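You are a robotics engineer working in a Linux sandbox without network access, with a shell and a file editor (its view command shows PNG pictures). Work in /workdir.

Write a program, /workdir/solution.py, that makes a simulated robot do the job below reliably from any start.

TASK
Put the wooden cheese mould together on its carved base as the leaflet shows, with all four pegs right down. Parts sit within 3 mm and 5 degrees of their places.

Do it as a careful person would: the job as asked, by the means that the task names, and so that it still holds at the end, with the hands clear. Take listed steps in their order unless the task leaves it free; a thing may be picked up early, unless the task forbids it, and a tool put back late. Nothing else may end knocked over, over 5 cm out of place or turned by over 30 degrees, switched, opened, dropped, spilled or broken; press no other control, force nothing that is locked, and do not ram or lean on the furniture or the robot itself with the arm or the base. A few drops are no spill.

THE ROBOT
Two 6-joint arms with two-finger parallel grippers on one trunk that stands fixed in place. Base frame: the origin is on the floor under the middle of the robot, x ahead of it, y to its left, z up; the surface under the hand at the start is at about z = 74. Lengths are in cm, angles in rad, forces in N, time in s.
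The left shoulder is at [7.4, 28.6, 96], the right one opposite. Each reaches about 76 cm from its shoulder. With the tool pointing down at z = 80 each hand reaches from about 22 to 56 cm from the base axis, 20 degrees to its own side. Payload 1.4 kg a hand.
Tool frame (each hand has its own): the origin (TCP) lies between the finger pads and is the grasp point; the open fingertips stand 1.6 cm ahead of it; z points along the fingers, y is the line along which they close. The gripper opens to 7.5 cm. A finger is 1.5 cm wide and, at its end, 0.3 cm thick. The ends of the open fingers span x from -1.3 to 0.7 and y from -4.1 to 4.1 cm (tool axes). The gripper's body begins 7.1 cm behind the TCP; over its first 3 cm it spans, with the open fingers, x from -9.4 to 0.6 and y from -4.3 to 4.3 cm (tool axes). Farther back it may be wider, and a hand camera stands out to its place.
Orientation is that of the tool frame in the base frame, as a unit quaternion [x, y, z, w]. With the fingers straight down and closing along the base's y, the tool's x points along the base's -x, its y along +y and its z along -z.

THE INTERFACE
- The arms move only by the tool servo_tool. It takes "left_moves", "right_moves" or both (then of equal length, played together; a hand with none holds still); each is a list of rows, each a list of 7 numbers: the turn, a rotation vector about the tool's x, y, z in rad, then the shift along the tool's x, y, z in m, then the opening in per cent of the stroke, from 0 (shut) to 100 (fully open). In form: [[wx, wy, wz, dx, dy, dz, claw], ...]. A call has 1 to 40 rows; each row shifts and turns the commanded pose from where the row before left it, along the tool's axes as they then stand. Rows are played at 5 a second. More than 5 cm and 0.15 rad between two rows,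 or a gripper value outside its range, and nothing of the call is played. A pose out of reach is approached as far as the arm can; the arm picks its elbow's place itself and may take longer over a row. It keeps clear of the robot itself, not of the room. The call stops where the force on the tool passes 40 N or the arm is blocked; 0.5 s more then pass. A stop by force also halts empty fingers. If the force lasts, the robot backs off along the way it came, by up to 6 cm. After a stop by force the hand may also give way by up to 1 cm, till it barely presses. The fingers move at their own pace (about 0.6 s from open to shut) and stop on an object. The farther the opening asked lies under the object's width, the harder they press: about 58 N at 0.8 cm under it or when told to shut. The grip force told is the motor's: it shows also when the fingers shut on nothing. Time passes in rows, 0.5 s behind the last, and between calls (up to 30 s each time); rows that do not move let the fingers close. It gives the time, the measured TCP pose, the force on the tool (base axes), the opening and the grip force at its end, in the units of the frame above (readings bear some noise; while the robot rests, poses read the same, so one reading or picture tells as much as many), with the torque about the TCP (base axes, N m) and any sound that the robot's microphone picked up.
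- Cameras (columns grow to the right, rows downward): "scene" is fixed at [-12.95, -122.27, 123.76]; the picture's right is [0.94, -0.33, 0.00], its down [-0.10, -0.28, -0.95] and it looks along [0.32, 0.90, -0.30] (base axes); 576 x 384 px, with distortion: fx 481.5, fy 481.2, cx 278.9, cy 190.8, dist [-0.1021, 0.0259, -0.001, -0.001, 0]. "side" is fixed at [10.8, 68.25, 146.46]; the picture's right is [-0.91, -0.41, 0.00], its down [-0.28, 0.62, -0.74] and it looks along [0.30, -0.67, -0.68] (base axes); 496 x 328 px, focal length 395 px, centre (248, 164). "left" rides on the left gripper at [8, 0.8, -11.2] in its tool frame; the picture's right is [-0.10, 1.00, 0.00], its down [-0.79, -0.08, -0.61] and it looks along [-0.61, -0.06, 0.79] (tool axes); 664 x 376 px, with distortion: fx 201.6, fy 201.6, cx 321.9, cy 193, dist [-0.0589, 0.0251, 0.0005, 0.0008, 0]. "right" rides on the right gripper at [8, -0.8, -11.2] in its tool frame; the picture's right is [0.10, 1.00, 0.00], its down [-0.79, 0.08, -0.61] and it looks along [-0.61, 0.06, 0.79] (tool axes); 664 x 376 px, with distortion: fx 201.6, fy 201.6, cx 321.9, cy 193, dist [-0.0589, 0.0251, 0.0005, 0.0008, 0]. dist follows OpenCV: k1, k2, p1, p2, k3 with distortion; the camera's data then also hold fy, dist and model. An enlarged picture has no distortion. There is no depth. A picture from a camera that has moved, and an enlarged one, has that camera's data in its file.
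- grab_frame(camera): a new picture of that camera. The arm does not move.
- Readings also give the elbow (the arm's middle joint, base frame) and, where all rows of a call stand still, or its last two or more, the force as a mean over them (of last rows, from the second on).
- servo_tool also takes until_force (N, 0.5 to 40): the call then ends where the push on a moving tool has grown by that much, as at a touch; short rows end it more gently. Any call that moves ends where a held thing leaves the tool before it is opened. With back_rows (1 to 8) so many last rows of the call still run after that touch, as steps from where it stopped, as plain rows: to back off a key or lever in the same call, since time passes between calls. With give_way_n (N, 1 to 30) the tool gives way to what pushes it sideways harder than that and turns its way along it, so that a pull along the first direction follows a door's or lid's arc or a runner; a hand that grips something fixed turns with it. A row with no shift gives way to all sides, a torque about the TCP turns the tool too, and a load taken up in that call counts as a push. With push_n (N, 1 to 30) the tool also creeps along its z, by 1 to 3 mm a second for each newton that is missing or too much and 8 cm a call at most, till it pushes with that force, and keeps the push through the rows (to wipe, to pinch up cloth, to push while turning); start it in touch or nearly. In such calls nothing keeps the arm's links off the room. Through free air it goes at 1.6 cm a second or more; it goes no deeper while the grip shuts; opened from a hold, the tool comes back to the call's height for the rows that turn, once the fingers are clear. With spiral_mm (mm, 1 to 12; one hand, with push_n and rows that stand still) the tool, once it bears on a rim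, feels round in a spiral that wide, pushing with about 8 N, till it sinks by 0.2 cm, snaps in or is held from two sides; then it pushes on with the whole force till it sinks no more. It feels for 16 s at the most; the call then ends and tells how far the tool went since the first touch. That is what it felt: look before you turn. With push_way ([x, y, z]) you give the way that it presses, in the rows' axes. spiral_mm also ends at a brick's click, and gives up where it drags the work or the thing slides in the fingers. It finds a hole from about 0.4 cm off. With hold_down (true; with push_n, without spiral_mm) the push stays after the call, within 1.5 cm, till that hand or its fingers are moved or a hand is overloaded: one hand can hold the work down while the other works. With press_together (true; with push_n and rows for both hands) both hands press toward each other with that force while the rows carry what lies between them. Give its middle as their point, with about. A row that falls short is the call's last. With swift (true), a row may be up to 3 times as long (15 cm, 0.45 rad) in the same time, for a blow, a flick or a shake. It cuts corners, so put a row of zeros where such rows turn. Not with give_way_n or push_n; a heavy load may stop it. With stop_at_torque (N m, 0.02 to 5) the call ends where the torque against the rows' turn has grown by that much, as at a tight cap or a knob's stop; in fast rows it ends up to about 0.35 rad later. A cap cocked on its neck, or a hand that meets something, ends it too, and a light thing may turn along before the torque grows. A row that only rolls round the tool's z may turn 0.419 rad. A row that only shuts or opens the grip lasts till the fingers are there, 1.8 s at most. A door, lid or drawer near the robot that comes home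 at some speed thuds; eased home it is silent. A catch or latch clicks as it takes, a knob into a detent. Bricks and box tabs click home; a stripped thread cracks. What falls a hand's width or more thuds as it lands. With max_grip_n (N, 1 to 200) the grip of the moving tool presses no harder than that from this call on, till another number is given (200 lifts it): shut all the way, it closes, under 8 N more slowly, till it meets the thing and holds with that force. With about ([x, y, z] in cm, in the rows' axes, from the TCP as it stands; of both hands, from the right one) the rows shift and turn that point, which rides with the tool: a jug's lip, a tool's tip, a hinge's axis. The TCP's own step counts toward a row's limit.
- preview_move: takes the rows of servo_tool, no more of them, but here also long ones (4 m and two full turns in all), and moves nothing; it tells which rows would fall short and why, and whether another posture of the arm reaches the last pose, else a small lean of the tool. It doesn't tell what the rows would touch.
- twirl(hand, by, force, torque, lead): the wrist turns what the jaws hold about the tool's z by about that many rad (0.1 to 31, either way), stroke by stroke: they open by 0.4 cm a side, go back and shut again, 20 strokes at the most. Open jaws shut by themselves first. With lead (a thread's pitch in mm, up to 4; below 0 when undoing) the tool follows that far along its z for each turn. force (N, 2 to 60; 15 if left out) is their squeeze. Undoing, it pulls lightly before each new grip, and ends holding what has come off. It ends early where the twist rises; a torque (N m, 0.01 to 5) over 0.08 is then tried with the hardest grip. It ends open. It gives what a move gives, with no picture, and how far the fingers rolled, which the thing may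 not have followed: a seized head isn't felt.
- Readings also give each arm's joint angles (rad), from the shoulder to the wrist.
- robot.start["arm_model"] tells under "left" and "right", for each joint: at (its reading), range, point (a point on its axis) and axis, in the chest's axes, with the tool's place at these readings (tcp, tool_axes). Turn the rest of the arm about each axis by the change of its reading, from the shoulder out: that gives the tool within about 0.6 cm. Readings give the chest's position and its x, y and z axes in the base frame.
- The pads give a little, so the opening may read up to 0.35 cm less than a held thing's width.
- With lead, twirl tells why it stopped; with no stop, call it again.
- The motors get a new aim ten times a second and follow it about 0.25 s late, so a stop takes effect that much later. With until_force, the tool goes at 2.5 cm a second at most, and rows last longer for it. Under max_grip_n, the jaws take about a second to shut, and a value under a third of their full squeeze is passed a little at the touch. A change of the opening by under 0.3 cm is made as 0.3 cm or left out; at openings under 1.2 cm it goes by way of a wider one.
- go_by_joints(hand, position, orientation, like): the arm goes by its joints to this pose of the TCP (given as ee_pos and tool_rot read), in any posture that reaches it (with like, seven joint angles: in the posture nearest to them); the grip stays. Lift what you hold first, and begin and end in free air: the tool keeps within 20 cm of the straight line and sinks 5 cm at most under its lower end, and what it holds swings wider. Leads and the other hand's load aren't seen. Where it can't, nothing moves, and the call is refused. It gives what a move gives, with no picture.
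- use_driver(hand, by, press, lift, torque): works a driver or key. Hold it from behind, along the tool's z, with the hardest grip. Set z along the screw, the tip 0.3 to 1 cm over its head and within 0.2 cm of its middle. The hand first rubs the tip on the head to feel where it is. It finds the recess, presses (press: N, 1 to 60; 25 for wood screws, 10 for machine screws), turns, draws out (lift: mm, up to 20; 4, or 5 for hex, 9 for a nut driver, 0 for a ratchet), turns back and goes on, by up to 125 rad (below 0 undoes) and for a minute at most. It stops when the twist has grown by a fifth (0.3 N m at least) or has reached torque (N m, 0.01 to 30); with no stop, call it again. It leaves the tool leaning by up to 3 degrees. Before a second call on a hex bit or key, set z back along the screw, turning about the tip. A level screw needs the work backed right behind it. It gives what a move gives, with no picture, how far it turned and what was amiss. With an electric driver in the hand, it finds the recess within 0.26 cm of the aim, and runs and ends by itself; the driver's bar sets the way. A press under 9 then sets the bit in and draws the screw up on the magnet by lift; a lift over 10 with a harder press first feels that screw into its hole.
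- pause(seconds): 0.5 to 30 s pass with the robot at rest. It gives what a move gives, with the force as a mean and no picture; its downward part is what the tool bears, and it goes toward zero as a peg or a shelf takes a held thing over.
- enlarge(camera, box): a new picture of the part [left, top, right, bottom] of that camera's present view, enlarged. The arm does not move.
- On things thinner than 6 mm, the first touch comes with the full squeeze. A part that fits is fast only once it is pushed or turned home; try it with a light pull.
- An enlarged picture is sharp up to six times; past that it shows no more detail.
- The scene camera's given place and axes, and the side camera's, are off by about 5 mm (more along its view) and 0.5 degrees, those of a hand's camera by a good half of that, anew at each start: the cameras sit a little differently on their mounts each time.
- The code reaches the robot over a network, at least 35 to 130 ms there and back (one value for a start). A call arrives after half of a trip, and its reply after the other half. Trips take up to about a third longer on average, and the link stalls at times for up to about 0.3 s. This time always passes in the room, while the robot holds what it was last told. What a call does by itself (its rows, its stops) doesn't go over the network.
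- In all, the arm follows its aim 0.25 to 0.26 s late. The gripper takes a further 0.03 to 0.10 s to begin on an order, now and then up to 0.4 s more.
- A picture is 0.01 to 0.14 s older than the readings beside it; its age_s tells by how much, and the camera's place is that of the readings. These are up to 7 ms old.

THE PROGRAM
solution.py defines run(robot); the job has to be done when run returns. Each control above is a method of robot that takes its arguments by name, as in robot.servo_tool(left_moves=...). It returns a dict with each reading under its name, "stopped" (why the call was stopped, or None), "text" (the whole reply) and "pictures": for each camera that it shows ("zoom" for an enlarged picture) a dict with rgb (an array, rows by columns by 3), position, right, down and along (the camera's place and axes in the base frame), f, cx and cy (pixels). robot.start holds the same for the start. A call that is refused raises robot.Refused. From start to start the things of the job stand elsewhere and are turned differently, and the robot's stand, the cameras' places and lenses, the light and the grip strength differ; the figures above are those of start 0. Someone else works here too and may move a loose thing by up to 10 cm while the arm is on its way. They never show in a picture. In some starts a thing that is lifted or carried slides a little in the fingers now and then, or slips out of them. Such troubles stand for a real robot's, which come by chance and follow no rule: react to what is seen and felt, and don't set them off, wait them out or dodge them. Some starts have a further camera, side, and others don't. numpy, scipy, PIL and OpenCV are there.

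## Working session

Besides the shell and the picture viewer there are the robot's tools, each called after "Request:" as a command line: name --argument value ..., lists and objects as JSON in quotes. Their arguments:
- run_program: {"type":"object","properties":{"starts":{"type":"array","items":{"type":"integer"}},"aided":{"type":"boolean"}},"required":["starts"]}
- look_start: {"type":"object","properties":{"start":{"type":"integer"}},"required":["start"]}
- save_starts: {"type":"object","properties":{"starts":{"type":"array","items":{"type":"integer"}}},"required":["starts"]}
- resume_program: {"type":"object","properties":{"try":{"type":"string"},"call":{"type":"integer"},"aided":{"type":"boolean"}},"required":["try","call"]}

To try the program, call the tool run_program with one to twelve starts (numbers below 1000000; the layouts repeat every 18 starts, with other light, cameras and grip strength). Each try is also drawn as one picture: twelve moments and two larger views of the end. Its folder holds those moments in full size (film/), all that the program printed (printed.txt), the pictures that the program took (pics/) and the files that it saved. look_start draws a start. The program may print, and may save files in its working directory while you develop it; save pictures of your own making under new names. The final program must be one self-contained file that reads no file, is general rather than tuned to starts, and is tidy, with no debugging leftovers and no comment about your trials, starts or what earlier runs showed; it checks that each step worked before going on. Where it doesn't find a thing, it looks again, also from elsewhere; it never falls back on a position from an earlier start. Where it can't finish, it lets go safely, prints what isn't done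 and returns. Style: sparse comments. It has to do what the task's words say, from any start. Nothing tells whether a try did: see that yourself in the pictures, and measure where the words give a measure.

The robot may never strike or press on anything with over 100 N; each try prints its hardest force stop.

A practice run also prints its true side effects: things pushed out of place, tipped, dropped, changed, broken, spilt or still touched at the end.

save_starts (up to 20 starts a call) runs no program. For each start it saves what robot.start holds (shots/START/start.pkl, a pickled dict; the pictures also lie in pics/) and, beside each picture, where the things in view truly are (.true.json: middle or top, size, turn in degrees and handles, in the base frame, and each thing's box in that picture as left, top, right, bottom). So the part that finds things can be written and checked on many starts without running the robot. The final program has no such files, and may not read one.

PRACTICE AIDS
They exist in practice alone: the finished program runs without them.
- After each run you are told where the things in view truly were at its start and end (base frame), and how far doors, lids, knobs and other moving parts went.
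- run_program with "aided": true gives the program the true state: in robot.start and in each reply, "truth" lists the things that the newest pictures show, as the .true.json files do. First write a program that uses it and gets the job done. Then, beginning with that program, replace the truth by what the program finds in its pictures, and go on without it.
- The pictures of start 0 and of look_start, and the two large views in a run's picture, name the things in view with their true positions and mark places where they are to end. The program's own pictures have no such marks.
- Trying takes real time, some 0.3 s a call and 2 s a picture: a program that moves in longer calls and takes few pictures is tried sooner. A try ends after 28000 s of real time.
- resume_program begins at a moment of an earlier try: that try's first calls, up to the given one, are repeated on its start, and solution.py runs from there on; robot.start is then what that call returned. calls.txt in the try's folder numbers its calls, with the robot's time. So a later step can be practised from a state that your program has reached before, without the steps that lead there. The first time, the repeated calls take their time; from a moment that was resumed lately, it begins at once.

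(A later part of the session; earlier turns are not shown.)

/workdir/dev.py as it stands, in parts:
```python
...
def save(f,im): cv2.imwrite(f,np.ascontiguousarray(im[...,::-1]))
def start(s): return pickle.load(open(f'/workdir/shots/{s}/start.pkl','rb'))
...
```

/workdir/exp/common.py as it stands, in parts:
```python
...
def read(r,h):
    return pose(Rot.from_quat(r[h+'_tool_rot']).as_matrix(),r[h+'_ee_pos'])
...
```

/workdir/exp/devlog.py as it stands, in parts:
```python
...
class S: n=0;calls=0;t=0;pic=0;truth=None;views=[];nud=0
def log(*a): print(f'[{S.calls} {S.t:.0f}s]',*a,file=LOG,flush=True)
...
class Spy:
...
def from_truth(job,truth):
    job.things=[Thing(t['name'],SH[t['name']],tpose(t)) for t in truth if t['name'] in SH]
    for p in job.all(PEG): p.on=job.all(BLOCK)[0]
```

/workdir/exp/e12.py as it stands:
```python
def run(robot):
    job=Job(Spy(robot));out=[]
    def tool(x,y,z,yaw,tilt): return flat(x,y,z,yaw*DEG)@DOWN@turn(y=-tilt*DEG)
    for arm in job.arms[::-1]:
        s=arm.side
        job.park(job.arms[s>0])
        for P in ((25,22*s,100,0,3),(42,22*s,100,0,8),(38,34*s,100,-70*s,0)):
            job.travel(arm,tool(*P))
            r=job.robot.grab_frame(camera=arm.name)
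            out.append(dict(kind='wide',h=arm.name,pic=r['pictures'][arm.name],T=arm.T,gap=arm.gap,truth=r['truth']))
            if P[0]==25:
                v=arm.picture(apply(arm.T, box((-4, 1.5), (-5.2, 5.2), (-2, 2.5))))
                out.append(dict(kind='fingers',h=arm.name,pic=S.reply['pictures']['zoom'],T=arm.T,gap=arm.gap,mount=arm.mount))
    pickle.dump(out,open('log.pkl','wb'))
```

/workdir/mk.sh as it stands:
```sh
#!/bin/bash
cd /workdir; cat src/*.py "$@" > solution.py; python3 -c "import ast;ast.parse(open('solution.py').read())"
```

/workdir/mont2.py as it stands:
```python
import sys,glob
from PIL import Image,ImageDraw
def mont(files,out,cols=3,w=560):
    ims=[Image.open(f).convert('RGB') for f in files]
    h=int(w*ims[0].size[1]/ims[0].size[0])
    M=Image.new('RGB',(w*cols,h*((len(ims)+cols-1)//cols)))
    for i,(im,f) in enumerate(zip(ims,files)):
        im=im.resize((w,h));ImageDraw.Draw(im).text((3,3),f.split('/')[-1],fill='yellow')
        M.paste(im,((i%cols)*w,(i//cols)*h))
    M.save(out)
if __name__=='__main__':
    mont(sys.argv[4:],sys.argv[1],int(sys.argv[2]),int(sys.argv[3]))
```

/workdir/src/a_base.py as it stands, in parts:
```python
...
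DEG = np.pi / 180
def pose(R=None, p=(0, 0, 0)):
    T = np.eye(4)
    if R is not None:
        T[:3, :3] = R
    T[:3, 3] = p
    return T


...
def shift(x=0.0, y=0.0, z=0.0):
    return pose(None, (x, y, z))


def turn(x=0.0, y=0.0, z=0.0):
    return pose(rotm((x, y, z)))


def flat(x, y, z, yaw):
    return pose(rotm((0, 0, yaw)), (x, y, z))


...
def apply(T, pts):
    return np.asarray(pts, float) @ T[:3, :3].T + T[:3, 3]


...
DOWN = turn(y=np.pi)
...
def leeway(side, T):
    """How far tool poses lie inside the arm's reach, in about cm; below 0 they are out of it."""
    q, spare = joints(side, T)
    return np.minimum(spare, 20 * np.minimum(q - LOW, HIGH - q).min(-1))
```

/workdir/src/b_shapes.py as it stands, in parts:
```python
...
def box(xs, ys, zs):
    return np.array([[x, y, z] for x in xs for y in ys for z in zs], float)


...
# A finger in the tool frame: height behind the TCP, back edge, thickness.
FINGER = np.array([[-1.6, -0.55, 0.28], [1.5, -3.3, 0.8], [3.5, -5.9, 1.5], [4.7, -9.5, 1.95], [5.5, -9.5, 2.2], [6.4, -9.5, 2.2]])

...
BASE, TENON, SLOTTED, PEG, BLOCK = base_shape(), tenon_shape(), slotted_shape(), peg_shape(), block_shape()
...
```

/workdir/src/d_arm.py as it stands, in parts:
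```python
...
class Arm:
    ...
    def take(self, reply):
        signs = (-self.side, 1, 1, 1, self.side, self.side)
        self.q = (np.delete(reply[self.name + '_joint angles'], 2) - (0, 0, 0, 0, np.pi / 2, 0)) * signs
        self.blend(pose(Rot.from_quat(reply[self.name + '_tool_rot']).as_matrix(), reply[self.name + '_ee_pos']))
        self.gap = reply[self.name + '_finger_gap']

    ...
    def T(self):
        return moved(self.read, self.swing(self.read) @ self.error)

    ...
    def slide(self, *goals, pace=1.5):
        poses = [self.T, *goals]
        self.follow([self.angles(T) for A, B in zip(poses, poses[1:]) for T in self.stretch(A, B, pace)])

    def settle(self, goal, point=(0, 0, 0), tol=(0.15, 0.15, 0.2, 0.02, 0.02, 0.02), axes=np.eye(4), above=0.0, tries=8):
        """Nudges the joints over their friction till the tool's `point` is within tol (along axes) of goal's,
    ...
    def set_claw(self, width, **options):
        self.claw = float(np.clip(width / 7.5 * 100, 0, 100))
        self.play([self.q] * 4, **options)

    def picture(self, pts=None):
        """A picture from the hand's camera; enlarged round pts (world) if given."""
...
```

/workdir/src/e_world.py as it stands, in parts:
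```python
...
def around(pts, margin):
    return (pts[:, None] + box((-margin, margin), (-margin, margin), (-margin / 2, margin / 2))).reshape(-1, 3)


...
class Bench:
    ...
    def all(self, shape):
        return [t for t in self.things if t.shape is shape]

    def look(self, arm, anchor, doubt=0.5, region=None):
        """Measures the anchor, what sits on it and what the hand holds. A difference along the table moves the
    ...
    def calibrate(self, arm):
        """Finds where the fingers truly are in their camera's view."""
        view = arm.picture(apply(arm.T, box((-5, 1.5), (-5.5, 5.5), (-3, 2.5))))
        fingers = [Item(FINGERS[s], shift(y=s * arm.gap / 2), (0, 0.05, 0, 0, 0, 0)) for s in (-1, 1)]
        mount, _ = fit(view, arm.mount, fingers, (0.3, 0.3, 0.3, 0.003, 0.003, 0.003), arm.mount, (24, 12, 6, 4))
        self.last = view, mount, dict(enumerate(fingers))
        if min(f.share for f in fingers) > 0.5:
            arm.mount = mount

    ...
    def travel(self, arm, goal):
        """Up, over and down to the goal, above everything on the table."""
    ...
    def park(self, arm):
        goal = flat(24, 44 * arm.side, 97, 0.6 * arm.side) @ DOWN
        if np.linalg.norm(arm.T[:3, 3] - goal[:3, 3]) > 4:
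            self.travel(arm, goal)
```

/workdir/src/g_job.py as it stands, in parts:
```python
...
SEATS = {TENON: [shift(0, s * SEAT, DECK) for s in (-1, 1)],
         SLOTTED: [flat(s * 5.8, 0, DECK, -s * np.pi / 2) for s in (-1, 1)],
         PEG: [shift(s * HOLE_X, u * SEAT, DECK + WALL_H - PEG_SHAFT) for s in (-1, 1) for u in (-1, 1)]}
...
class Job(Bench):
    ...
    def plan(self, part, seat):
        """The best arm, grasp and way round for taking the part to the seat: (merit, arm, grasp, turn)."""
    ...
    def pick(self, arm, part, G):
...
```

View /workdir/runs/017_start0/film.png

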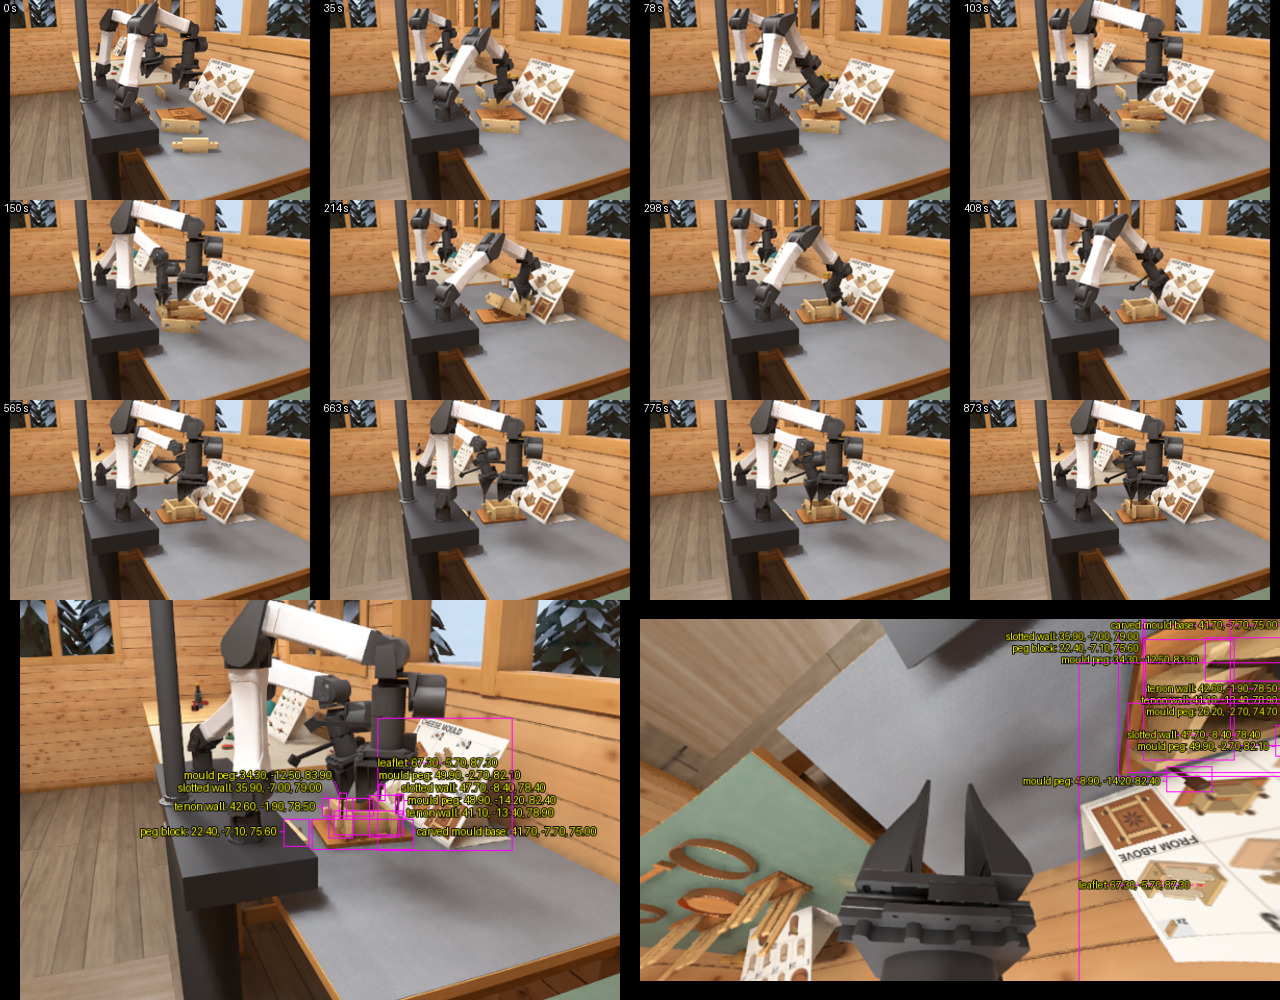

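```bash
cd /workdir && grep -n "PLAN" runs/017_start0/log.txt; ls runs/017_start0/pics | head -5;  ls runs/017_start0/pics | wc -l; cat runs/017_start0/pics/$(ls runs/017_start0/pics | grep json | sed -n 20p)| head -c 800; python3 -c "
import json,glob
f=sorted(glob.glob('/workdir/shots/0/pics/*.true.json'))[0]
print(json.dumps(json.load(open(f)))[:1500])"
```

```text
3:[2 0s] PLAN tenon wall 6.0 right [ -0.12   0.00   5.09   0.00 170.00   0.00] [ 0.00 -5.82  1.40  0.00  0.00  0.00] [  0.00   0.00   0.00   0.00   0.00 180.00]
32:[31 50s] PLAN tenon wall 4.0625 right [   2.90   -0.00    4.97 -171.67    0.00   54.13] [0.00 5.82 1.40 0.00 0.00 0.00] [0.00 0.00 0.00 0.00 0.00 0.00]
62:[60 98s] PLAN slotted wall 6.0 left [   0.12   -0.00    5.09 -179.32    0.00   15.69] [  5.80   0.00   1.40   0.00   0.00 -90.00] [0.00 0.00 0.00 0.00 0.00 0.00]
127:[121 184s] PLAN slotted wall 5.4375 right [ -0.30   0.00   5.03   0.00 155.00   0.00] [-5.80  0.00  1.40  0.00  0.00 90.00] [  0.00   0.00   0.00   0.00   0.00 180.00]
202:[203 306s] PLAN mould peg -0.20275434057307407 right [   0.40   -0.00    6.82 -171.67    0.00   54.13] [-7.20  5.82  2.20  0.00  0.00  0.00] [0.00 0.00 0.00 0.00 0.00 0.00]
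347:[321 452s] PLAN mould peg 1.6483345121521094 left [ -0.40   0.00   6.82   0.00 145.00   0.00] [-7.20 -5.82  2.20  0.00  0.00  0.00] [  0.00   0.00   0.00   0.00   0.00 180.00]
456:[422 583s] PLAN mould peg -0.5309203936394737 left [   0.17   -0.17    6.91 -157.19   65.11   27.72] [ 7.20 -5.82  2.20  0.00  0.00  0.00] [ 0.00  0.00  0.00  0.00  0.00 45.00]
635:[504 675s] PLAN mould peg 2.752322057250683 left [   0.12   -0.21    6.91 -145.57   84.04   25.67] [7.20 5.82 2.20 0.00 0.00 0.00] [ 0.00  0.00  0.00  0.00  0.00 60.00]
000_left.json
000_left.png
000_right.json
000_right.png
000_scene.json
272
{"position": [26.01, -11.36, 89.11], "right": [0.0417, 0.9956, -0.0835], "down": [0.3075, 0.0667, 0.9492], "along": [0.9507, -0.0653, -0.3034], "f": 326.3, "cx": 126.0, "cy": 342.2, "age_s": 0.016}{"time_s": 0.0, "things": [{"name": "carved mould base", "centre": [41.7, -7.4, 75.0], "size": [23.0, 18.0, 2.0], "yaw": 173.0, "tilt": 0, "foot_top_z": [74.0, 76.0], "box": [205, 127, 314, 224]}, {"name": "tenon wall", "centre": [23.1, 23.0, 77.0], "size": [18.0, 1.6, 6.0], "yaw": -56.0, "tilt": 0, "foot_top_z": [74.0, 80.0], "box": [393, -26, 583, 114]}, {"name": "slotted wall", "centre": [44.5, 29.7, 77.0], "size": [1.6, 17.2, 6.0], "yaw": 178.0, "tilt": 0, "foot_top_z": [74.0, 80.0], "box": [411, 173, 522, 204]}, {"name": "tenon wall", "centre": [30.8, -44.8, 77.0], "size": [18.0, 1.6, 6.0], "yaw": -21.0, "tilt": 0, "foot_top_z": [74.0, 80.0], "box": [-29, 102, 85, 200]}, {"name": "slotted wall", "centre": [33.1, -26.1, 77.0], "size": [1.6, 17.2, 6.0], "yaw": -121.0, "tilt": 0, "foot_top_z": [74.0, 80.0], "box": [127, 111, 171, 206]}, {"name": "mould peg", "centre": [21.9, -0.7, 78.0], "size": [1.7, 1.7, 7.0], "yaw": -89.0, "tilt": 0, "foot_top_z": [74.5, 81.5], "box": [258, 70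, 277, 89]}, {"name": "mould peg", "centre": [22.0, -4.7, 78.0], "size": [1.7, 1.7, 7.0], "yaw": -89.0, "tilt": 0, "foot_top_z": [74.5, 81.5], "box": [226, 74, 248, 93]}, {"name": "mould peg", "centre": [22.1, -8.7, 78.0], "size": [1.7, 1.7, 7.0], "yaw": -89.0, "tilt": 0, "foot_top_z": [74.5, 81.5], "box": [193, 79, 219, 98]}, {"name": "mould peg", "centre": [22.1, -12.7, 78.0], "size": [1.7, 1.7, 7.0], "yaw": -89.0, "tilt": 0, "foot_top_z": [74.5, 81.5], "box": [163, 84, 191, 103]}, {"name": "peg b
```

```bash
cd /workdir && sed -n 300,346p runs/017_start0/log.txt | cut -c1-150; ls runs/017_start0/*.json runs/017_start0/*.txt; python3 -c "
from PIL import Image
a=Image.open('runs/017_start0/film/11_873s.png');print(a.size)
w,h=a.size
a=a.crop((int(w*.45),int(h*.4),int(w*.75),int(h*.7))).resize((900,600),Image.LANCZOS);a.save('v/a.png')"
```

```text
[279 401s]             tenon 1.00 [ -0.01  -5.93   1.54   0.61  -1.10 179.47]
[279 401s]             slott 0.97 [ -6.15   0.24   2.03  -1.79   3.09 -89.83]
[279 401s]        HELD mould 0.97 [  -7.41    5.80    6.28    0.73   -0.09 -177.65] grip [-0.66 -0.01  6.20]
[287 412s]    settle False 8 [ 0.27  0.13 -0.21] [-0.60  0.36 -2.15]
[288 412s] look#55 right carved mould base 0.95 [ 42.10  -7.12 172.56] err [-0.39] [2.07 1.40] f 318 -> None
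[288 412s]             tenon 0.95 [-0.61  5.93  1.98  1.18  1.09  0.32]
[288 412s]             slott 0.00 [  6.00   0.05   1.68   0.16   0.72 -91.09]
[288 412s]             tenon 0.99 [  0.02  -5.92   1.53   1.04  -1.19 179.51]
[288 412s]             slott 0.96 [ -6.13   0.27   2.05  -2.20   3.40 -90.07]
[288 412s]        HELD mould 0.97 [  -7.43    5.82    6.26    0.55   -0.22 -177.66] grip [-0.65 -0.02  6.20]
[296 423s]    settle False 8 [ 0.15  0.04 -0.24] [-0.58  0.72 -2.22]
[297 423s] look#56 right carved mould base 0.96 [ 42.09  -7.13 172.48] err [-0.40] [2.14 1.37] f 317 -> None
[297 423s]             tenon 0.96 [-0.69  5.92  2.00  1.00  1.55  0.27]
[297 423s]             slott 0.00 [  6.00   0.05   1.68   0.16   0.72 -91.09]
[297 423s]             tenon 0.99 [  0.00  -5.92   1.53   0.75  -1.29 179.48]
[297 423s]             slott 0.98 [ -6.21   0.29   2.10  -2.91   3.64 -89.61]
[297 423s]        HELD mould 1.00 [  -7.52    5.84    6.35    0.66   -0.50 -177.65] grip [-0.66 -0.02  6.21]
[305 432s]    settle False 8 [ 0.11 -0.02 -0.21] [-0.78  0.93 -2.26]
[306 432s] look#57 right carved mould base 0.95 [ 42.11  -7.14 172.46] err [-0.35] [2.12 1.54] f 316 -> None
[306 432s]             tenon 0.96 [-0.73  5.92  2.07  1.06  1.99  0.30]
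[306 432s]             slott 0.00 [  6.00   0.05   1.68   0.16   0.72 -91.09]
[306 432s]             tenon 1.00 [  0.01  -5.92   1.58   0.19  -1.29 179.31]
[306 432s]             slott 0.98 [ -6.22   0.30   2.18  -3.24   3.92 -89.44]
[306 432s]        HELD mould 0.97 [  -7.53    5.83    6.49    0.73   -0.52 -177.68] grip [-0.64 -0.01  6.20]
[314 443s]    settle False 8 [ 0.16  0.01 -0.20] [-0.81  1.10 -2.23]
[315 445s]    sink 0.77 [-0.17 -0.07 -1.15] F [1.7, 0.5, -0.3]
[316 445s] look#58 right carved mould base 0.96 [ 42.17  -7.24 172.71] err [-0.38] [1.75 1.15] f 313 -> None
[316 445s]             tenon 0.91 [-0.73  5.90  1.99 -1.63  1.34 -0.09]
[316 445s]             slott 0.00 [  6.00   0.05   1.68   0.16   0.72 -91.09]
[316 445s]             tenon 1.00 [  0.05  -5.87   1.41   0.87  -0.70 179.02]
[316 445s]             slott 0.59 [ -5.73   0.30   2.02  -5.01   2.58 -92.64]
[316 445s]        HELD mould 1.00 [  -7.31    5.96    5.33    0.04   -0.35 -177.94] grip [-0.70 -0.03  6.22]
[317 447s]    slide miss [-0.27 -0.10 -1.21] [-0.27  1.35  0.01] F [-1.5, 0.5, 4.8]
[318 447s] look#59 right carved mould base 0.96 [ 42.18  -7.22 172.70] err [-0.22] [1.56 1.07] f 284 -> None
[318 447s]             tenon 1.00 [-0.73  5.83  1.76 -0.60  0.82 -0.60]
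[318 447s]             slott 0.00 [  6.00   0.05   1.68   0.16   0.72 -91.09]
[318 447s]             tenon 0.99 [  0.00  -5.89   1.48   0.79  -0.34 178.91]
[318 447s]             slott 0.72 [ -5.86   0.25   1.85  -1.11   2.08 -92.79]
[318 447s]        HELD mould 0.99 [  -8.23    5.87    4.95    0.26   -1.00 -179.97] grip [-0.79 -0.04  6.24]
[319 449s]    claw 2.9 2.86
[320 452s]    slide miss [0.19 0.06 0.18] [ 0.11 -0.18 -0.08] F [-0.5, -0.8, 0.4]
[321 452s] look#60 right carved mould base 0.94 [ 42.22  -7.20 173.05] err [-0.20] [1.40 1.04] f 324 -> None
[321 452s]             tenon 0.86 [-0.75  5.84  1.69 -0.59  0.74 -0.40]
[321 452s]             slott 0.00 [  6.00   0.05   1.68   0.16   0.72 -91.09]
[321 452s]             tenon 1.00 [ -0.02  -5.88   1.42   0.46  -0.74 179.24]
[321 452s]             slott 0.89 [ -5.71   0.28   1.79  -0.07   1.80 -92.60]
[321 452s]             mould 0.92 [  -8.21    5.86    4.85    0.14   -1.83 -179.97]
runs/017_start0/calls.txt
runs/017_start0/log.txt
runs/017_start0/printed.txt
(640, 400)ls: cannot access 'runs/017_start0/*.json': No such file or directory
```

View /workdir/v/a.png

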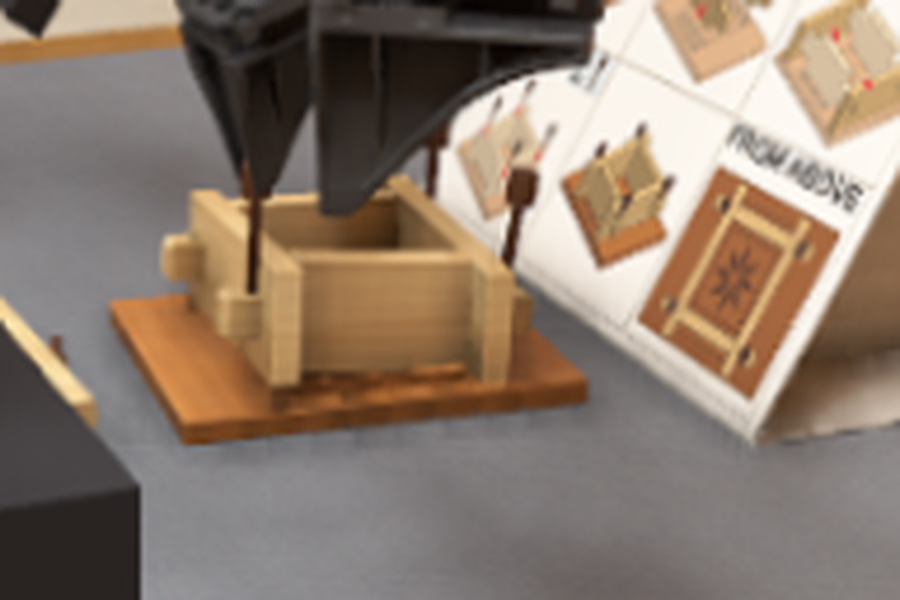

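```bash
cd /workdir && awk 'NR>456' runs/017_start0/log.txt | grep -v "     tenon\|     slott" | cut -c1-140 | sed -n '42,100p'
```

```text
[467 640s]    settle True 1 [-0.04  0.09 -0.25] [ 0.65 -0.07 -0.07]
[468 641s]    sink 0.93 [-0.05  0.08 -0.45] F [-1.6, 1.1, 2.0]
[469 641s] look#88 left carved mould base 0.93 [ 41.75  -6.88 172.69] err [0.15] [ 1.99 -2.50] f 316 -> None
[469 641s]        HELD mould 0.96 [   7.24   -5.82    5.61   -0.37    0.51 -179.99] grip [0.03 0.21 7.04]
[470 644s]    sink -0.50 [ 0.03 -0.03  0.25] F [0.8, 0.0, 0.2]
[471 644s] look#89 left carved mould base 0.93 [ 41.77  -6.86 172.74] err [0.12] [ 2.06 -2.44] f 318 -> None
[471 644s]        HELD mould 0.95 [  7.27  -5.78   5.85  -0.58   1.22 180.00] grip [0.04 0.19 7.02]
[472 645s]    settle True 1 [-0.14  0.09 -0.39] [ 0.59 -0.57 -0.05]
[473 645s] look#90 left carved mould base 0.92 [ 41.79  -6.84 172.74] err [0.15] [ 1.95 -2.47] f 314 -> None
[473 645s]        HELD mould 0.99 [   6.89   -5.74    6.17   -0.76   -0.25 -179.91] grip [0.02 0.20 7.04]
[477 649s]    settle True 4 [-0.11  0.10 -0.35] [0.54 0.04 0.93]
[478 649s] look#91 left carved mould base 0.91 [ 41.71  -6.94 172.64] err [0.13] [ 1.95 -2.52] f 316 -> None
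[478 649s]        HELD mould 1.00 [  6.92  -5.84   6.15  -0.60  -0.24 179.24] grip [0.02 0.20 7.05]
[479 650s]    settle True 1 [-0.11  0.05 -0.31] [ 0.79 -0.23  0.81]
[480 650s] look#92 left carved mould base 0.92 [ 41.75  -6.88 172.69] err [0.14] [ 2.02 -2.51] f 316 -> None
[480 650s]        HELD mould 0.97 [  7.00  -5.76   6.16  -0.77  -0.27 179.19] grip [0.03 0.20 7.05]
[481 652s]    settle True 1 [-0.11  0.13 -0.30] [0.85 0.04 0.86]
[482 653s]    sink 1.01 [-0.13  0.04 -0.55] F [-0.5, 1.2, 2.4]
[483 653s] look#93 left carved mould base 0.90 [ 41.73  -6.92 172.69] err [0.11] [ 1.90 -2.60] f 316 -> None
[483 653s]        HELD mould 0.97 [  7.22  -5.85   5.58  -0.46   0.43 179.13] grip [0.03 0.21 7.04]
[484 655s]    sink -0.50 [ 0.01 -0.08  0.28] F [-0.9, 0.8, 0.1]
[485 655s] look#94 left carved mould base 0.93 [ 41.73  -6.95 172.61] err [0.12] [ 2.08 -2.48] f 317 -> None
[485 655s]        HELD mould 0.97 [  7.30  -5.79   5.89  -0.58   1.37 179.17] grip [0.04 0.19 7.02]
[488 659s]    settle True 3 [-0.11  0.09 -0.37] [ 0.65 -0.71 -0.25]
[489 659s] look#95 left carved mould base 0.95 [ 41.66  -6.98 172.55] err [0.16] [ 2.01 -2.48] f 315 -> None
[489 659s]        HELD mould 1.00 [   6.88   -5.76    6.25   -0.82   -0.07 -179.65] grip [0.01 0.20 7.05]
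[491 662s]    settle True 2 [-0.11  0.14 -0.40] [ 0.81 -0.29  0.49]
[492 662s] look#96 left carved mould base 0.93 [ 41.62  -7.00 172.52] err [0.14] [ 2.01 -2.50] f 317 -> None
[492 662s]        HELD mould 0.99 [  6.94  -5.73   6.23  -0.88  -0.21 179.59] grip [0.01 0.20 7.06]
[494 664s]    settle True 2 [-0.14  0.12 -0.36] [ 0.85 -0.08  0.46]
[495 664s] look#97 left carved mould base 0.94 [ 41.65  -6.99 172.55] err [0.11] [ 1.97 -2.53] f 316 -> None
[495 664s]        HELD mould 0.98 [  6.98  -5.74   6.20  -0.92  -0.39 179.55] grip [0.01 0.20 7.06]
[497 666s]    settle True 2 [-0.11  0.09 -0.33] [0.93 0.09 0.46]
[498 668s]    sink 1.04 [-0.10  0.11 -0.64] F [-1.2, -0.2, 1.7]
[499 668s] look#98 left carved mould base 0.94 [ 41.68  -6.98 172.63] err [0.13] [ 1.91 -2.63] f 317 -> None
[499 668s]        HELD mould 0.99 [  7.25  -5.93   5.57  -0.36   0.36 179.52] grip [0.02 0.20 7.06]
[500 671s]    slide miss [ 0.14 -0.04 -2.11] [0.08 0.19 0.57] F [-0.5, 0.7, 11.8]
[501 671s] look#99 left carved mould base 0.92 [ 41.71  -6.99 172.75] err [0.15] [ 1.77 -2.64] f 317 -> None
[501 671s]        HELD mould 1.00 [  7.39  -5.89   5.44  -0.16  -0.19 179.34] grip [0.04 0.20 7.05]
[502 673s]    claw 2.9 2.92
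[503 675s]    slide miss [ 0.11 -0.14  0.40] [-0.22 -0.20  0.04] F [0.8, -0.5, -0.5]
[504 675s] look#100 left carved mould base 0.95 [ 41.69  -6.89 172.61] err [0.11] [ 2.11 -2.46] f 339 -> None
[504 675s]             mould 0.90 [  -8.01    6.05    4.95   -1.69    2.07 -179.98]
[504 675s]             mould 0.98 [  -7.72   -5.80    4.62   -1.21    0.21 -179.94]
[504 675s]             mould 0.18 [  7.39  -5.87   5.49  -0.72  -0.16 179.34]
[504 675s] PLAN mould peg 2.752322057250683 left [   0.12   -0.21    6.91 -145.57   84.04   25.67] [7.20 5.82 2.20 0.00 0.00 0.00] [ 0.00  0
[506 680s] look#101 left peg block 0.48 [ 22.91  -6.00 -89.17] err [-0.60] [ 2.24 -2.90] f 453 -> None
[506 680s]             mould 0.87 [ 6.03 -0.01  0.61  0.51  0.21  0.00]
[507 682s]    slide miss [-0.03 -0.07 -0.05] [-0.08  0.05  0.02] F [-0.4, 0.5, 0.0]
[508 682s] look#102 left peg block 0.34 [ 23.01  -5.98 -88.95] err [-0.68] [ 2.41 -2.87] f 629 -> None
[508 682s]             mould 0.91 [ 6.03 -0.01  0.60  0.46  0.33  0.00]
[509 684s]    slide miss [-0.06 -0.05 -0.31] [ 0.13  0.22 -0.08] F [-0.2, -1.5, -0.6]
[510 685s]    settle True 1 [ 0.02  0.05 -0.11] [ 0.28  0.05 -0.03]
[511 686s]    claw 0 1.52
[512 689s]    slide miss [ 0.02 -0.24  0.44] [-0.80 -0.21 -0.05] F [-0.3, 0.9, -0.8]
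[514 694s] look#103 left carved mould base 0.91 [ 42.02  -6.57 172.68] err [-0.21] [ 2.33 -2.49] f 310 -> None
[514 694s]        HELD mould 1.00 [  7.11   6.26   9.82   0.80  -0.75 179.92] grip [-0.18  0.18  7.14]
[515 696s]    slide miss [-0.01 -0.19  0.44] [-0.84 -0.37 -0.03] F [0.1, -1.1, 0.6]
[516 696s] look#104 left carved mould base 0.91 [ 42.03  -6.67 172.75] err [-0.25] [ 2.26 -2.44] f 296 -> None
```

```bash
cd /workdir && df -h . | tail -1 && ls runs/017_start0/pics | sed -n '20,26p' && sed -n '500,507p' runs/017_start0/calls.txt | cut -c1-150
python3 - <<'E'
import re
p='/workdir/src/b_shapes.py';s=open(p).read()
s=s.replace("FINGER = np.array([[-1.6, -0.55, 0.28], [1.5, -3.3, 0.8], [3.5, -5.9, 1.5], [4.7, -9.5, 1.95], [5.5, -9.5, 2.2], [6.4, -9.5, 2.2]])",
"FINGER = np.array([[-1.42, -0.44, 0.24], [-0.8, -1.06, 0.36], [0.8, -2.3, 0.61], [1.6, -2.81, 0.81], [3.2, -5.0, 1.46],\n                   [4.7, -9.5, 1.95], [6.4, -9.5, 2.2]])")
open(p,'w').write(s)
p='/workdir/src/e_world.py';s=open(p).read()
s=s.replace("box((-5, 1.5), (-5.5, 5.5), (-3, 2.5))","box((-4, 1.5), (-5.2, 5.2), (-2, 2.5))").replace("for f in fingers) > 0.5","for f in fingers) > 0.4")
open(p,'w').write(s)
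E
cat >> exp/devlog.py <<'E'
def fresh_start(robot):
    pics={};tr={}
    for c in ('scene','left','right'):
        r=robot.grab_frame(camera=c);pics.update(r['pictures'])
        for t in r.get('truth') or []: tr[(t['name'],tuple(t['centre']))]=t
    st=dict(robot.pause(seconds=0.5));st['pictures']=pics;st['truth']=list(tr.values())
    robot.start=st
E
cat > exp/e13.py <<'E'
def run(robot):
    r=Spy(robot);fresh_start(r)
    job=Job(r);from_truth(job,r.start['truth'])
    for t in r.start['truth']: log(t['name'],t['centre'],t['tilt'],t['foot_top_z'])
    base,=job.all(BASE);block,=job.all(BLOCK)
    for t in job.things:
        if t.shape not in (BASE,BLOCK): t.on=base if np.linalg.norm(t.T[:2,3]-base.T[:2,3])<11 else block
    arm=job.arms[0];arm.claw=2.9/.075
    r.go_by_joints(hand='left',position=list(map(float,arm.read[:3,3]+(0,0,1.5))),orientation=list(map(float,Rot.from_matrix(arm.read[:3,:3]).as_quat())))
    arm.take(S.reply);arm.command=shift(z=1.5)@arm.command
    peg=min(job.all(PEG),key=lambda p:np.linalg.norm(p.T[:2,3]-arm.T[:2,3]))
    R=pose(arm.T[:3,:3])
    arm.set_claw(0)
    job.look(arm,base,1.5);job.look(arm,base,0.5)
    def goal(up): return shift(*apply(peg.T,(0,0,7)))@shift(z=up)@R@shift(z=-1.45)
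    arm.slide(goal(0.8),pace=0.8);job.look(arm,base);arm.settle(goal(0.5),(0,0,1.45),(0.1,0.1,0.2,0.03,0.03,0.03));job.look(arm,base)
    g=goal(0)
    for d in (0,.5,1,1.5,2,2.5,3,4,5):
        arm.slide(shift(z=-d)@g,pace=0.4)
        v=r.grab_frame(camera='scene')
        log(d,arm.T[:3,3],[(t['centre'],t['tilt']) for t in v['truth'] if t['name']=='mould peg' and t['centre'][0]>45 and t['centre'][1]<-9])
    arm.slide(shift(z=5)@g)
    peg=[p for p in job.all(PEG) if p.on is block and p.T[2,3]>74.3][0]
    m,a,G,way=job.plan(peg,SEATS[PEG][0])
    job.pick(a,peg,G)
    a.slide(shift(6,0,4)@a.T)
    a.picture(around(apply(a.T@a.grip,[(0,0,0),(0,0,1)]),1.5))
    b=job.arms[a.side>0]
    job.travel(a,flat(34,0,92,-a.side*1.2)@DOWN)
    job.travel(b,flat(34,-a.side*14,86,a.side*1.57)@DOWN@turn(y=-0.3))
    b.picture(around(apply(a.T@a.grip,[(0,0,0),(0,0,2)]),2.5))
E
./mk.sh exp/devlog.py exp/e13.py
```

```text
/dev/vda        252G  1.9G   80G   3% /
023_zoom.png
033_zoom.json
033_zoom.png
035_zoom.json
035_zoom.png
039_zoom.json
039_zoom.png
500 671.1 s servo_tool
501 671.1 s enlarge
502 672.7 s servo_tool
503 675.3 s servo_tool
504 675.4 s enlarge
505 679.8 s servo_tool
506 679.9 s enlarge
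507 681.5 s servo_tool
```

Request:
resume_program --try "017_start0" --call 504 --aided true

```text
start 0: the program ran to its end; ended at 755 s after 61 calls; force stops 0; side effects: mould peg is still touched; picture: runs/019_start0/film.png
truly, at the start (base frame, cm): carved mould base middle [41.7, -7.4, 75.0], turned 173.0 degrees; tenon wall middle [23.1, 23.0, 77.0], turned -56.0 degrees; slotted wall middle [44.5, 29.7, 77.0], turned 178.0 degrees; tenon wall middle [30.8, -44.8, 77.0], turned -21.0 degrees; slotted wall middle [33.1, -26.1, 77.0], turned -121.0 degrees; mould peg middle [21.9, -0.7, 78.0], turned -89.0 degrees; mould peg middle [22.0, -4.7, 78.0], turned -89.0 degrees; mould peg middle [22.1, -8.7, 78.0], turned -89.0 degrees; mould peg middle [22.1, -12.7, 78.0], turned -89.0 degrees; peg block middle [22.0, -6.7, 75.6], turned -89.0 degrees; leaflet middle [67.3, -5.7, 87.3], turned -92.0 degrees
truly, at the end (base frame, cm): carved mould base middle [41.7, -7.7, 75.0], turned 173.0 degrees; tenon wall middle [41.3, -13.5, 78.4], turned 173.0 degrees; slotted wall middle [35.9, -7.0, 78.4], turned -7.0 degrees; tenon wall middle [42.5, -1.9, 78.4], turned -7.0 degrees; slotted wall middle [47.8, -8.3, 78.4], turned -6.0 degrees; mould peg middle [48.7, -14.4, 82.5], turned 174.0 degrees; mould peg middle [49.8, -2.8, 82.1], turned -9.0 degrees; mould peg middle [26.1, -2.7, 74.7], turned 135.0 degrees; mould peg middle [33.3, -0.5, 88.4], turned -51.0 degrees; peg block middle [21.8, -6.7, 75.6], turned -92.0 degrees; leaflet middle [67.3, -5.7, 87.3], turned -92.0 degrees
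```

```bash
cd /workdir && grep -v "     tenon\|     slott" runs/019_start0/log.txt | cut -c1-170 | head -70; ls runs/019_start0/pics | tail -8
```

```text
[4 677s] carved mould base [41.7, -7.7, 75.0] 0 [74.0, 76.0]
[4 677s] tenon wall [41.3, -13.5, 78.4] 0 [75.4, 81.4]
[4 677s] slotted wall [35.9, -7.0, 78.4] 0 [75.4, 81.4]
[4 677s] tenon wall [42.5, -1.9, 78.4] 0 [75.4, 81.4]
[4 677s] slotted wall [47.8, -8.3, 78.4] 0 [75.4, 81.4]
[4 677s] mould peg [48.7, -14.4, 82.5] 5 [79.0, 86.1]
[4 677s] mould peg [49.8, -2.8, 82.1] 4 [78.6, 85.7]
[4 677s] mould peg [26.2, -2.7, 74.7] 84 [73.4, 76.0]
[4 677s] mould peg [22.5, -13.1, 78.0] 0 [74.5, 81.5]
[4 677s] peg block [22.4, -7.1, 75.6] 0 [74.0, 77.2]
[4 677s] leaflet [67.3, -5.7, 87.3] 0 [74.0, 100.5]
[6 679s]    claw 0 0.0
[7 679s] look#1 left carved mould base 0.94 [ 41.66  -6.92 172.73] err [0.08] [ 2.01 -2.49] f 313 -> None
[7 679s]             mould 0.94 [-7.77  5.78  5.10  0.77 -0.50  1.00]
[7 679s]             mould 0.00 [ -7.44  -5.85   4.60  -0.00  -0.00 178.00]
[8 679s] look#2 left carved mould base 0.94 [ 41.69  -6.95 172.71] err [0.05] [ 2.00 -2.60] f 344 -> None
[8 679s]             mould 0.95 [-7.77  5.79  5.12  1.05 -0.74  0.99]
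[8 679s]             mould 0.00 [ -7.44  -5.85   4.60  -0.00  -0.00 178.00]
[9 684s]    slide miss [ 0.00 -0.02 -0.15] [ 0.02  0.15 -0.05] F [-0.9, -0.3, 0.2]
[10 684s] look#3 left carved mould base 1.00 [ 41.84  -6.94 172.83] err [-0.01] [ 1.31 -2.01] f 432 -> None
[10 684s]             mould 0.00 [-7.77  5.79  5.12  1.05 -0.74  0.99]
[10 684s]             mould 0.00 [ -7.44  -5.85   4.60  -0.00   0.00 178.00]
[13 688s]    settle True 3 [ 0.02 -0.03 -0.05] [-0.30 -0.87 -0.05]
[14 688s] look#4 left carved mould base 1.00 [ 41.80  -6.93 172.81] err [0.05] [ 0.98 -1.74] f 424 -> None
[14 688s]             mould 0.00 [-7.77  5.79  5.12  1.05 -0.74  0.99]
[14 688s]             mould 0.00 [ -7.44  -5.85   4.60  -0.00   0.00 178.00]
[15 690s]    slide miss [ 0.17 -0.14  0.16] [-0.31 -0.30 -0.00] F [-0.1, -0.5, -0.8]
[16 690s] 0 [25.71 -2.55 81.66] [([48.7, -14.4, 82.5], 5)]
[17 692s]    slide miss [ 0.03  0.21 -0.28] [0.38 0.23 0.15] F [-0.4, 1.1, 0.3]
[18 692s] 0.5 [25.85 -2.91 81.60] [([48.7, -14.4, 82.5], 5)]
[19 693s]    slide miss [ 0.10 -0.09 -0.17] [-0.06 -0.04 -0.01] F [-0.4, 0.6, -0.1]
[20 693s] 1 [25.78 -2.60 80.98] [([48.7, -14.4, 82.5], 5)]
[21 695s]    slide miss [-0.11  0.18 -0.22] [ 0.49  0.28 -0.06] F [-0.1, -0.8, 0.3]
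[22 695s] 1.5 [25.99 -2.87 80.53] [([48.7, -14.4, 82.5], 5)]
[23 697s]    slide miss [ 0.13 -0.01 -0.08] [0.05 0.04 0.08] F [-0.4, 0.5, 0.5]
[24 697s] 2 [25.75 -2.68 79.89] [([48.7, -14.4, 82.5], 5)]
[25 699s]    slide miss [ 0.04  0.02 -0.09] [-0.02 -0.01  0.00] F [-0.9, 0.9, 0.0]
[26 699s] 2.5 [25.84 -2.71 79.40] [([48.7, -14.4, 82.5], 5)]
[27 701s]    slide miss [ 0.04 -0.00 -0.04] [-0.29 -0.16 -0.02] F [-0.2, -0.4, 0.4]
[28 701s] 3 [25.84 -2.69 78.86] [([48.7, -14.4, 82.5], 5)]
[29 703s]    slide miss [ 0.13  0.08 -0.46] [-0.10 -0.09  0.09] F [-0.2, -0.2, -0.2]
[30 703s] 4 [25.75 -2.78 78.27] [([48.7, -14.4, 82.5], 5)]
[31 704s]    slide miss [ 0.20 -0.09 -1.18] [-0.20 -0.13  0.04] F [-0.1, 0.9, 0.1]
[32 704s] 5 [25.68 -2.60 78.00] [([48.7, -14.4, 82.5], 5)]
[33 707s]    slide miss [ 0.20 -0.40 -0.03] [-1.37 -0.83  0.08] F [-0.1, -0.1, -0.2]
[35 712s] look#5 left peg block 1.00 [ 22.86  -5.91 -90.08] err [-0.12] [ 1.59 -2.24] f 306 -> None
[35 712s]             mould 0.00 [  -4.33    3.88   -0.60    0.00    0.00 -157.00]
[35 712s]             mould 0.98 [ 6.00  0.01  0.48 -0.74  0.26 19.00]
[36 714s]    slide miss [ 0.23 -0.55 -0.42] [-1.25 -0.38 -0.54] F [0.3, 0.4, 1.3]
[37 714s] look#6 left peg block 1.00 [ 22.80  -5.98 -90.07] err [-0.07] [ 1.82 -2.48] f 382 -> None
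[37 714s]             mould 0.00 [  -4.33    3.88   -0.60   -0.00    0.00 -157.00]
[37 714s]             mould 0.97 [ 6.01  0.01  0.46 -0.63  0.35 19.00]
[45 726s]    settle False 8 [ 0.37 -0.65  0.10] [-1.60 -0.73 -0.26]
[46 728s]    slide miss [ 0.13 -0.25 -0.48] [-0.72 -0.26 -0.31] F [0.3, -0.5, -0.6]
[54 739s]    settle False 8 [ 0.25 -0.69  0.18] [-2.25 -0.82 -0.19]
[55 740s]    claw 0 1.52
[56 743s]    slide miss [ 0.24 -0.38  0.34] [-1.61 -0.69  0.16] F [-0.5, -0.3, -0.1]
[57 746s]    slide miss [ 0.16 -0.25  0.13] [-1.43 -0.58 -0.31] F [-0.7, 1.2, -0.5]
589_zoom.json
589_zoom.png
591_zoom.json
591_zoom.png
613_zoom.json
613_zoom.png
616_zoom.json
616_zoom.png
```

```bash
cd /workdir && python3 mont2.py v/a.png 2 600 runs/019_start0/pics/613_zoom.png runs/019_start0/pics/616_zoom.png; python3 -c "
from PIL import Image
for n in (613,616): print(Image.open(f'runs/019_start0/pics/{n}_zoom.png').size)"; cat runs/019_start0/pics/616_zoom.json
sed -i 's/peg=min(job.all(PEG),key=lambda p:np.linalg.norm(p.T\[:2,3\]-arm.T\[:2,3\]))/peg=min(job.all(PEG),key=lambda p:np.linalg.norm(p.T[:2,3]-(48.7,-14.4)))/' exp/e13.py
python3 - <<'E'
p='/workdir/exp/e13.py';s=open(p).read()
s=s[:s.index("    peg=[p for p in job.all(PEG) if p.on is block")]
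open(p,'w').write(s)
E
./mk.sh exp/devlog.py exp/e13.py
```

```text
(664, 377)
(664, 377)
{"position": [33.35, -28.69, 95.88], "right": [-0.9896, 0.1434, 0.0093], "down": [0.0944, 0.6004, 0.7941], "along": [0.1084, 0.7867, -0.6077], "f": 1839.8, "cx": 35.1, "cy": -559.4, "age_s": 0.039}
```

View /workdir/v/a.png

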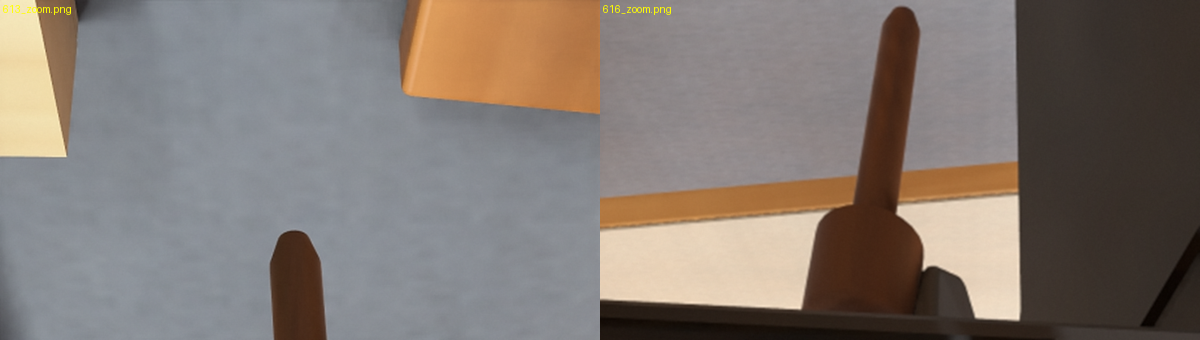

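Request:
resume_program --try "017_start0" --call 504 --aided true

```text
start 0: the program ran to its end; ended at 767 s after 38 calls; force stops 0; side effects: none; picture: runs/020_start0/film.png
truly, at the start (base frame, cm): carved mould base middle [41.7, -7.4, 75.0], turned 173.0 degrees; tenon wall middle [23.1, 23.0, 77.0], turned -56.0 degrees; slotted wall middle [44.5, 29.7, 77.0], turned 178.0 degrees; tenon wall middle [30.8, -44.8, 77.0], turned -21.0 degrees; slotted wall middle [33.1, -26.1, 77.0], turned -121.0 degrees; mould peg middle [21.9, -0.7, 78.0], turned -89.0 degrees; mould peg middle [22.0, -4.7, 78.0], turned -89.0 degrees; mould peg middle [22.1, -8.7, 78.0], turned -89.0 degrees; mould peg middle [22.1, -12.7, 78.0], turned -89.0 degrees; peg block middle [22.0, -6.7, 75.6], turned -89.0 degrees; leaflet middle [67.3, -5.7, 87.3], turned -92.0 degrees
truly, at the end (base frame, cm): carved mould base middle [41.7, -7.7, 75.0], turned 173.0 degrees; tenon wall middle [41.3, -13.5, 78.4], turned 173.0 degrees; slotted wall middle [35.9, -7.0, 78.4], turned -7.0 degrees; tenon wall middle [42.5, -1.9, 78.4], turned -7.0 degrees; slotted wall middle [47.8, -8.3, 78.4], turned -6.0 degrees; mould peg middle [49.2, -14.1, 82.4], turned 174.0 degrees; mould peg middle [49.8, -2.8, 82.1], turned -9.0 degrees; mould peg middle [26.2, -2.7, 74.7], turned 114.0 degrees; mould peg middle [22.5, -13.1, 78.0], turned -70.0 degrees; peg block middle [22.4, -7.1, 75.6], turned -89.0 degrees; leaflet middle [67.3, -5.7, 87.3], turned -92.0 degrees
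```

```bash
cd /workdir && grep -v "     tenon\|     slott" runs/020_start0/log.txt | cut -c1-170 | sed -n '12,70p' | grep -v "mould 0.0"
```

```text
[6 679s]    claw 0 0.0
[7 679s] look#1 left carved mould base 0.94 [ 41.66  -6.91 172.71] err [0.08] [ 2.01 -2.54] f 314 -> None
[7 679s]             mould 0.94 [-7.77  5.78  5.10  0.75 -0.49  1.00]
[8 679s] look#2 left carved mould base 0.94 [ 41.68  -6.93 172.70] err [0.06] [ 1.98 -2.65] f 344 -> None
[8 679s]             mould 0.95 [-7.77  5.79  5.12  1.04 -0.74  0.99]
[9 687s]    slide miss [ 6.67 -6.98  2.67] [ 0.62  0.86 -0.01] F [1.6, -1.0, 0.5]
[10 687s] look#3 left carved mould base 0.96 [ 41.01  -7.28 171.82] err [-0.57] [ 2.55 -2.40] f 288 -> None
[10 687s]             mould 0.70 [-7.76  5.81  4.90  0.59 -0.57  1.00]
[10 687s]             mould 0.98 [ -7.44  -5.88   4.84  -0.38   0.21 178.00]
[18 699s]    settle False 8 [ 0.08 -0.38  0.58] [15.38 15.59 -0.30]
[19 699s] look#4 left carved mould base 0.99 [ 41.35  -7.24 171.80] err [-0.33] [ 2.21 -2.75] f 252 -> None
[19 699s]             mould 0.25 [-7.78  5.73  5.12  1.71 -0.92  0.99]
[19 699s]             mould 0.98 [ -7.42  -5.91   4.77  -0.03   0.73 178.00]
[20 702s]    slide miss [ 6.63 -6.88  2.37] [0.60 0.51 0.01] F [-0.5, 0.2, 1.1]
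[21 702s] 0 [41.42 -6.94 85.16] [([49.2, -14.1, 82.4], 14)]
[22 709s]    slide miss [ 6.52 -6.58  1.91] [1.21 1.09 0.24] F [-0.1, 0.4, 0.4]
[23 709s] 0.5 [41.53 -7.24 85.12] [([49.2, -14.1, 82.4], 14)]
[24 716s]    slide miss [ 7.13 -7.21  2.99] [-0.78 -0.87  0.07] F [-1.2, 0.6, -0.5]
[25 716s] 1 [40.92 -6.61 83.54] [([49.2, -14.1, 82.4], 14)]
[26 724s]    slide miss [ 7.11 -7.27  3.40] [-0.96 -1.21  0.03] F [1.2, -0.6, -0.2]
[27 724s] 1.5 [40.94 -6.55 82.63] [([49.2, -14.1, 82.4], 14)]
[28 732s]    slide miss [ 6.86 -6.91  2.90] [-0.55 -0.68  0.06] F [1.3, -1.5, 0.7]
[29 732s] 2 [41.19 -6.91 82.64] [([49.2, -14.1, 82.4], 14)]
[30 740s]    slide miss [ 7.01 -7.10  3.19] [-1.07 -1.20  0.01] F [-0.4, 0.9, -0.8]
[31 740s] 2.5 [41.04 -6.72 81.84] [([49.2, -14.1, 82.4], 14)]
[32 748s]    slide miss [ 6.54 -6.51  2.13] [0.39 0.22 0.17] F [-0.1, 0.6, 0.1]
[33 748s] 3 [41.51 -7.31 82.40] [([49.2, -14.1, 82.4], 14)]
[34 755s]    slide miss [ 6.86 -7.12  3.12] [-1.15 -1.42 -0.08] F [1.7, -1.7, -0.2]
[35 755s] 4 [41.19 -6.70 80.42] [([49.2, -14.1, 82.4], 14)]
[36 763s]    slide miss [ 6.47 -6.47  2.69] [-0.29 -0.41  0.14] F [2.0, -1.2, 0.4]
[37 763s] 5 [41.58 -7.36 79.84] [([49.2, -14.1, 82.4], 14)]
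[38 767s]    slide miss [ 8.19 -8.23  5.15] [-1.11 -1.33  0.22] F [1.3, 0.8, -0.2]
```

```bash
cd /workdir && cat > exp/e13.py <<'E'
def run(robot):
    r=Spy(robot);fresh_start(r)
    job=Job(r);from_truth(job,r.start['truth'])
    base,=job.all(BASE);block,=job.all(BLOCK)
    for t in job.things:
        if t.shape not in (BASE,BLOCK): t.on=base if np.linalg.norm(t.T[:2,3]-base.T[:2,3])<11 else None
    arm=job.arms[0];arm.claw=2.9/.075
    job.park(arm)
    arm=job.arms[1];arm.claw=100
    job.travel(arm,flat(35,-25,97,0.3)@DOWN);arm.set_claw(7.5);job.calibrate(arm)
    for xy,how in (((48.7,-14.4),0),((49.8,-2.8),1)):
        peg=min(job.all(PEG),key=lambda p:np.linalg.norm(p.T[:2,3]-xy))
        def tr():
            v=r.grab_frame(camera='scene')
            return [(t['centre'],t['tilt']) for t in v['truth'] if t['name']=='mould peg' and np.linalg.norm(np.subtract(t['centre'][:2],xy))<3]
        R=flat(0,0,0,0.6)@DOWN@turn(y=-(10 if how==0 else 25)*DEG)
        def goal(up): return shift(*apply(peg.T,(0,0,7)))@shift(z=up)@R@shift(z=-1.45)
        log('leeway',leeway(-1,goal(0)),leeway(-1,goal(-3)))
        arm.claw=0
        job.travel(arm,goal(2.5));job.look(arm,base,1.5);job.look(arm,base,0.5)
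        arm.slide(goal(0.8),pace=0.8);job.look(arm,base);arm.settle(goal(0.5),(0,0,1.45),(0.1,0.1,0.2,0.03,0.03,0.03));job.look(arm,base)
        g=goal(0)
        for d in (0,.5,1,1.5,2,2.5,3,4,5):
            arm.slide(shift(z=-d)@g,pace=0.4)
            log(d,arm.T[:3,3],tr())
        arm.slide(shift(z=3)@g)
        log(tr())
E
./mk.sh exp/devlog.py exp/e13.py
```

```text
(no output)
```

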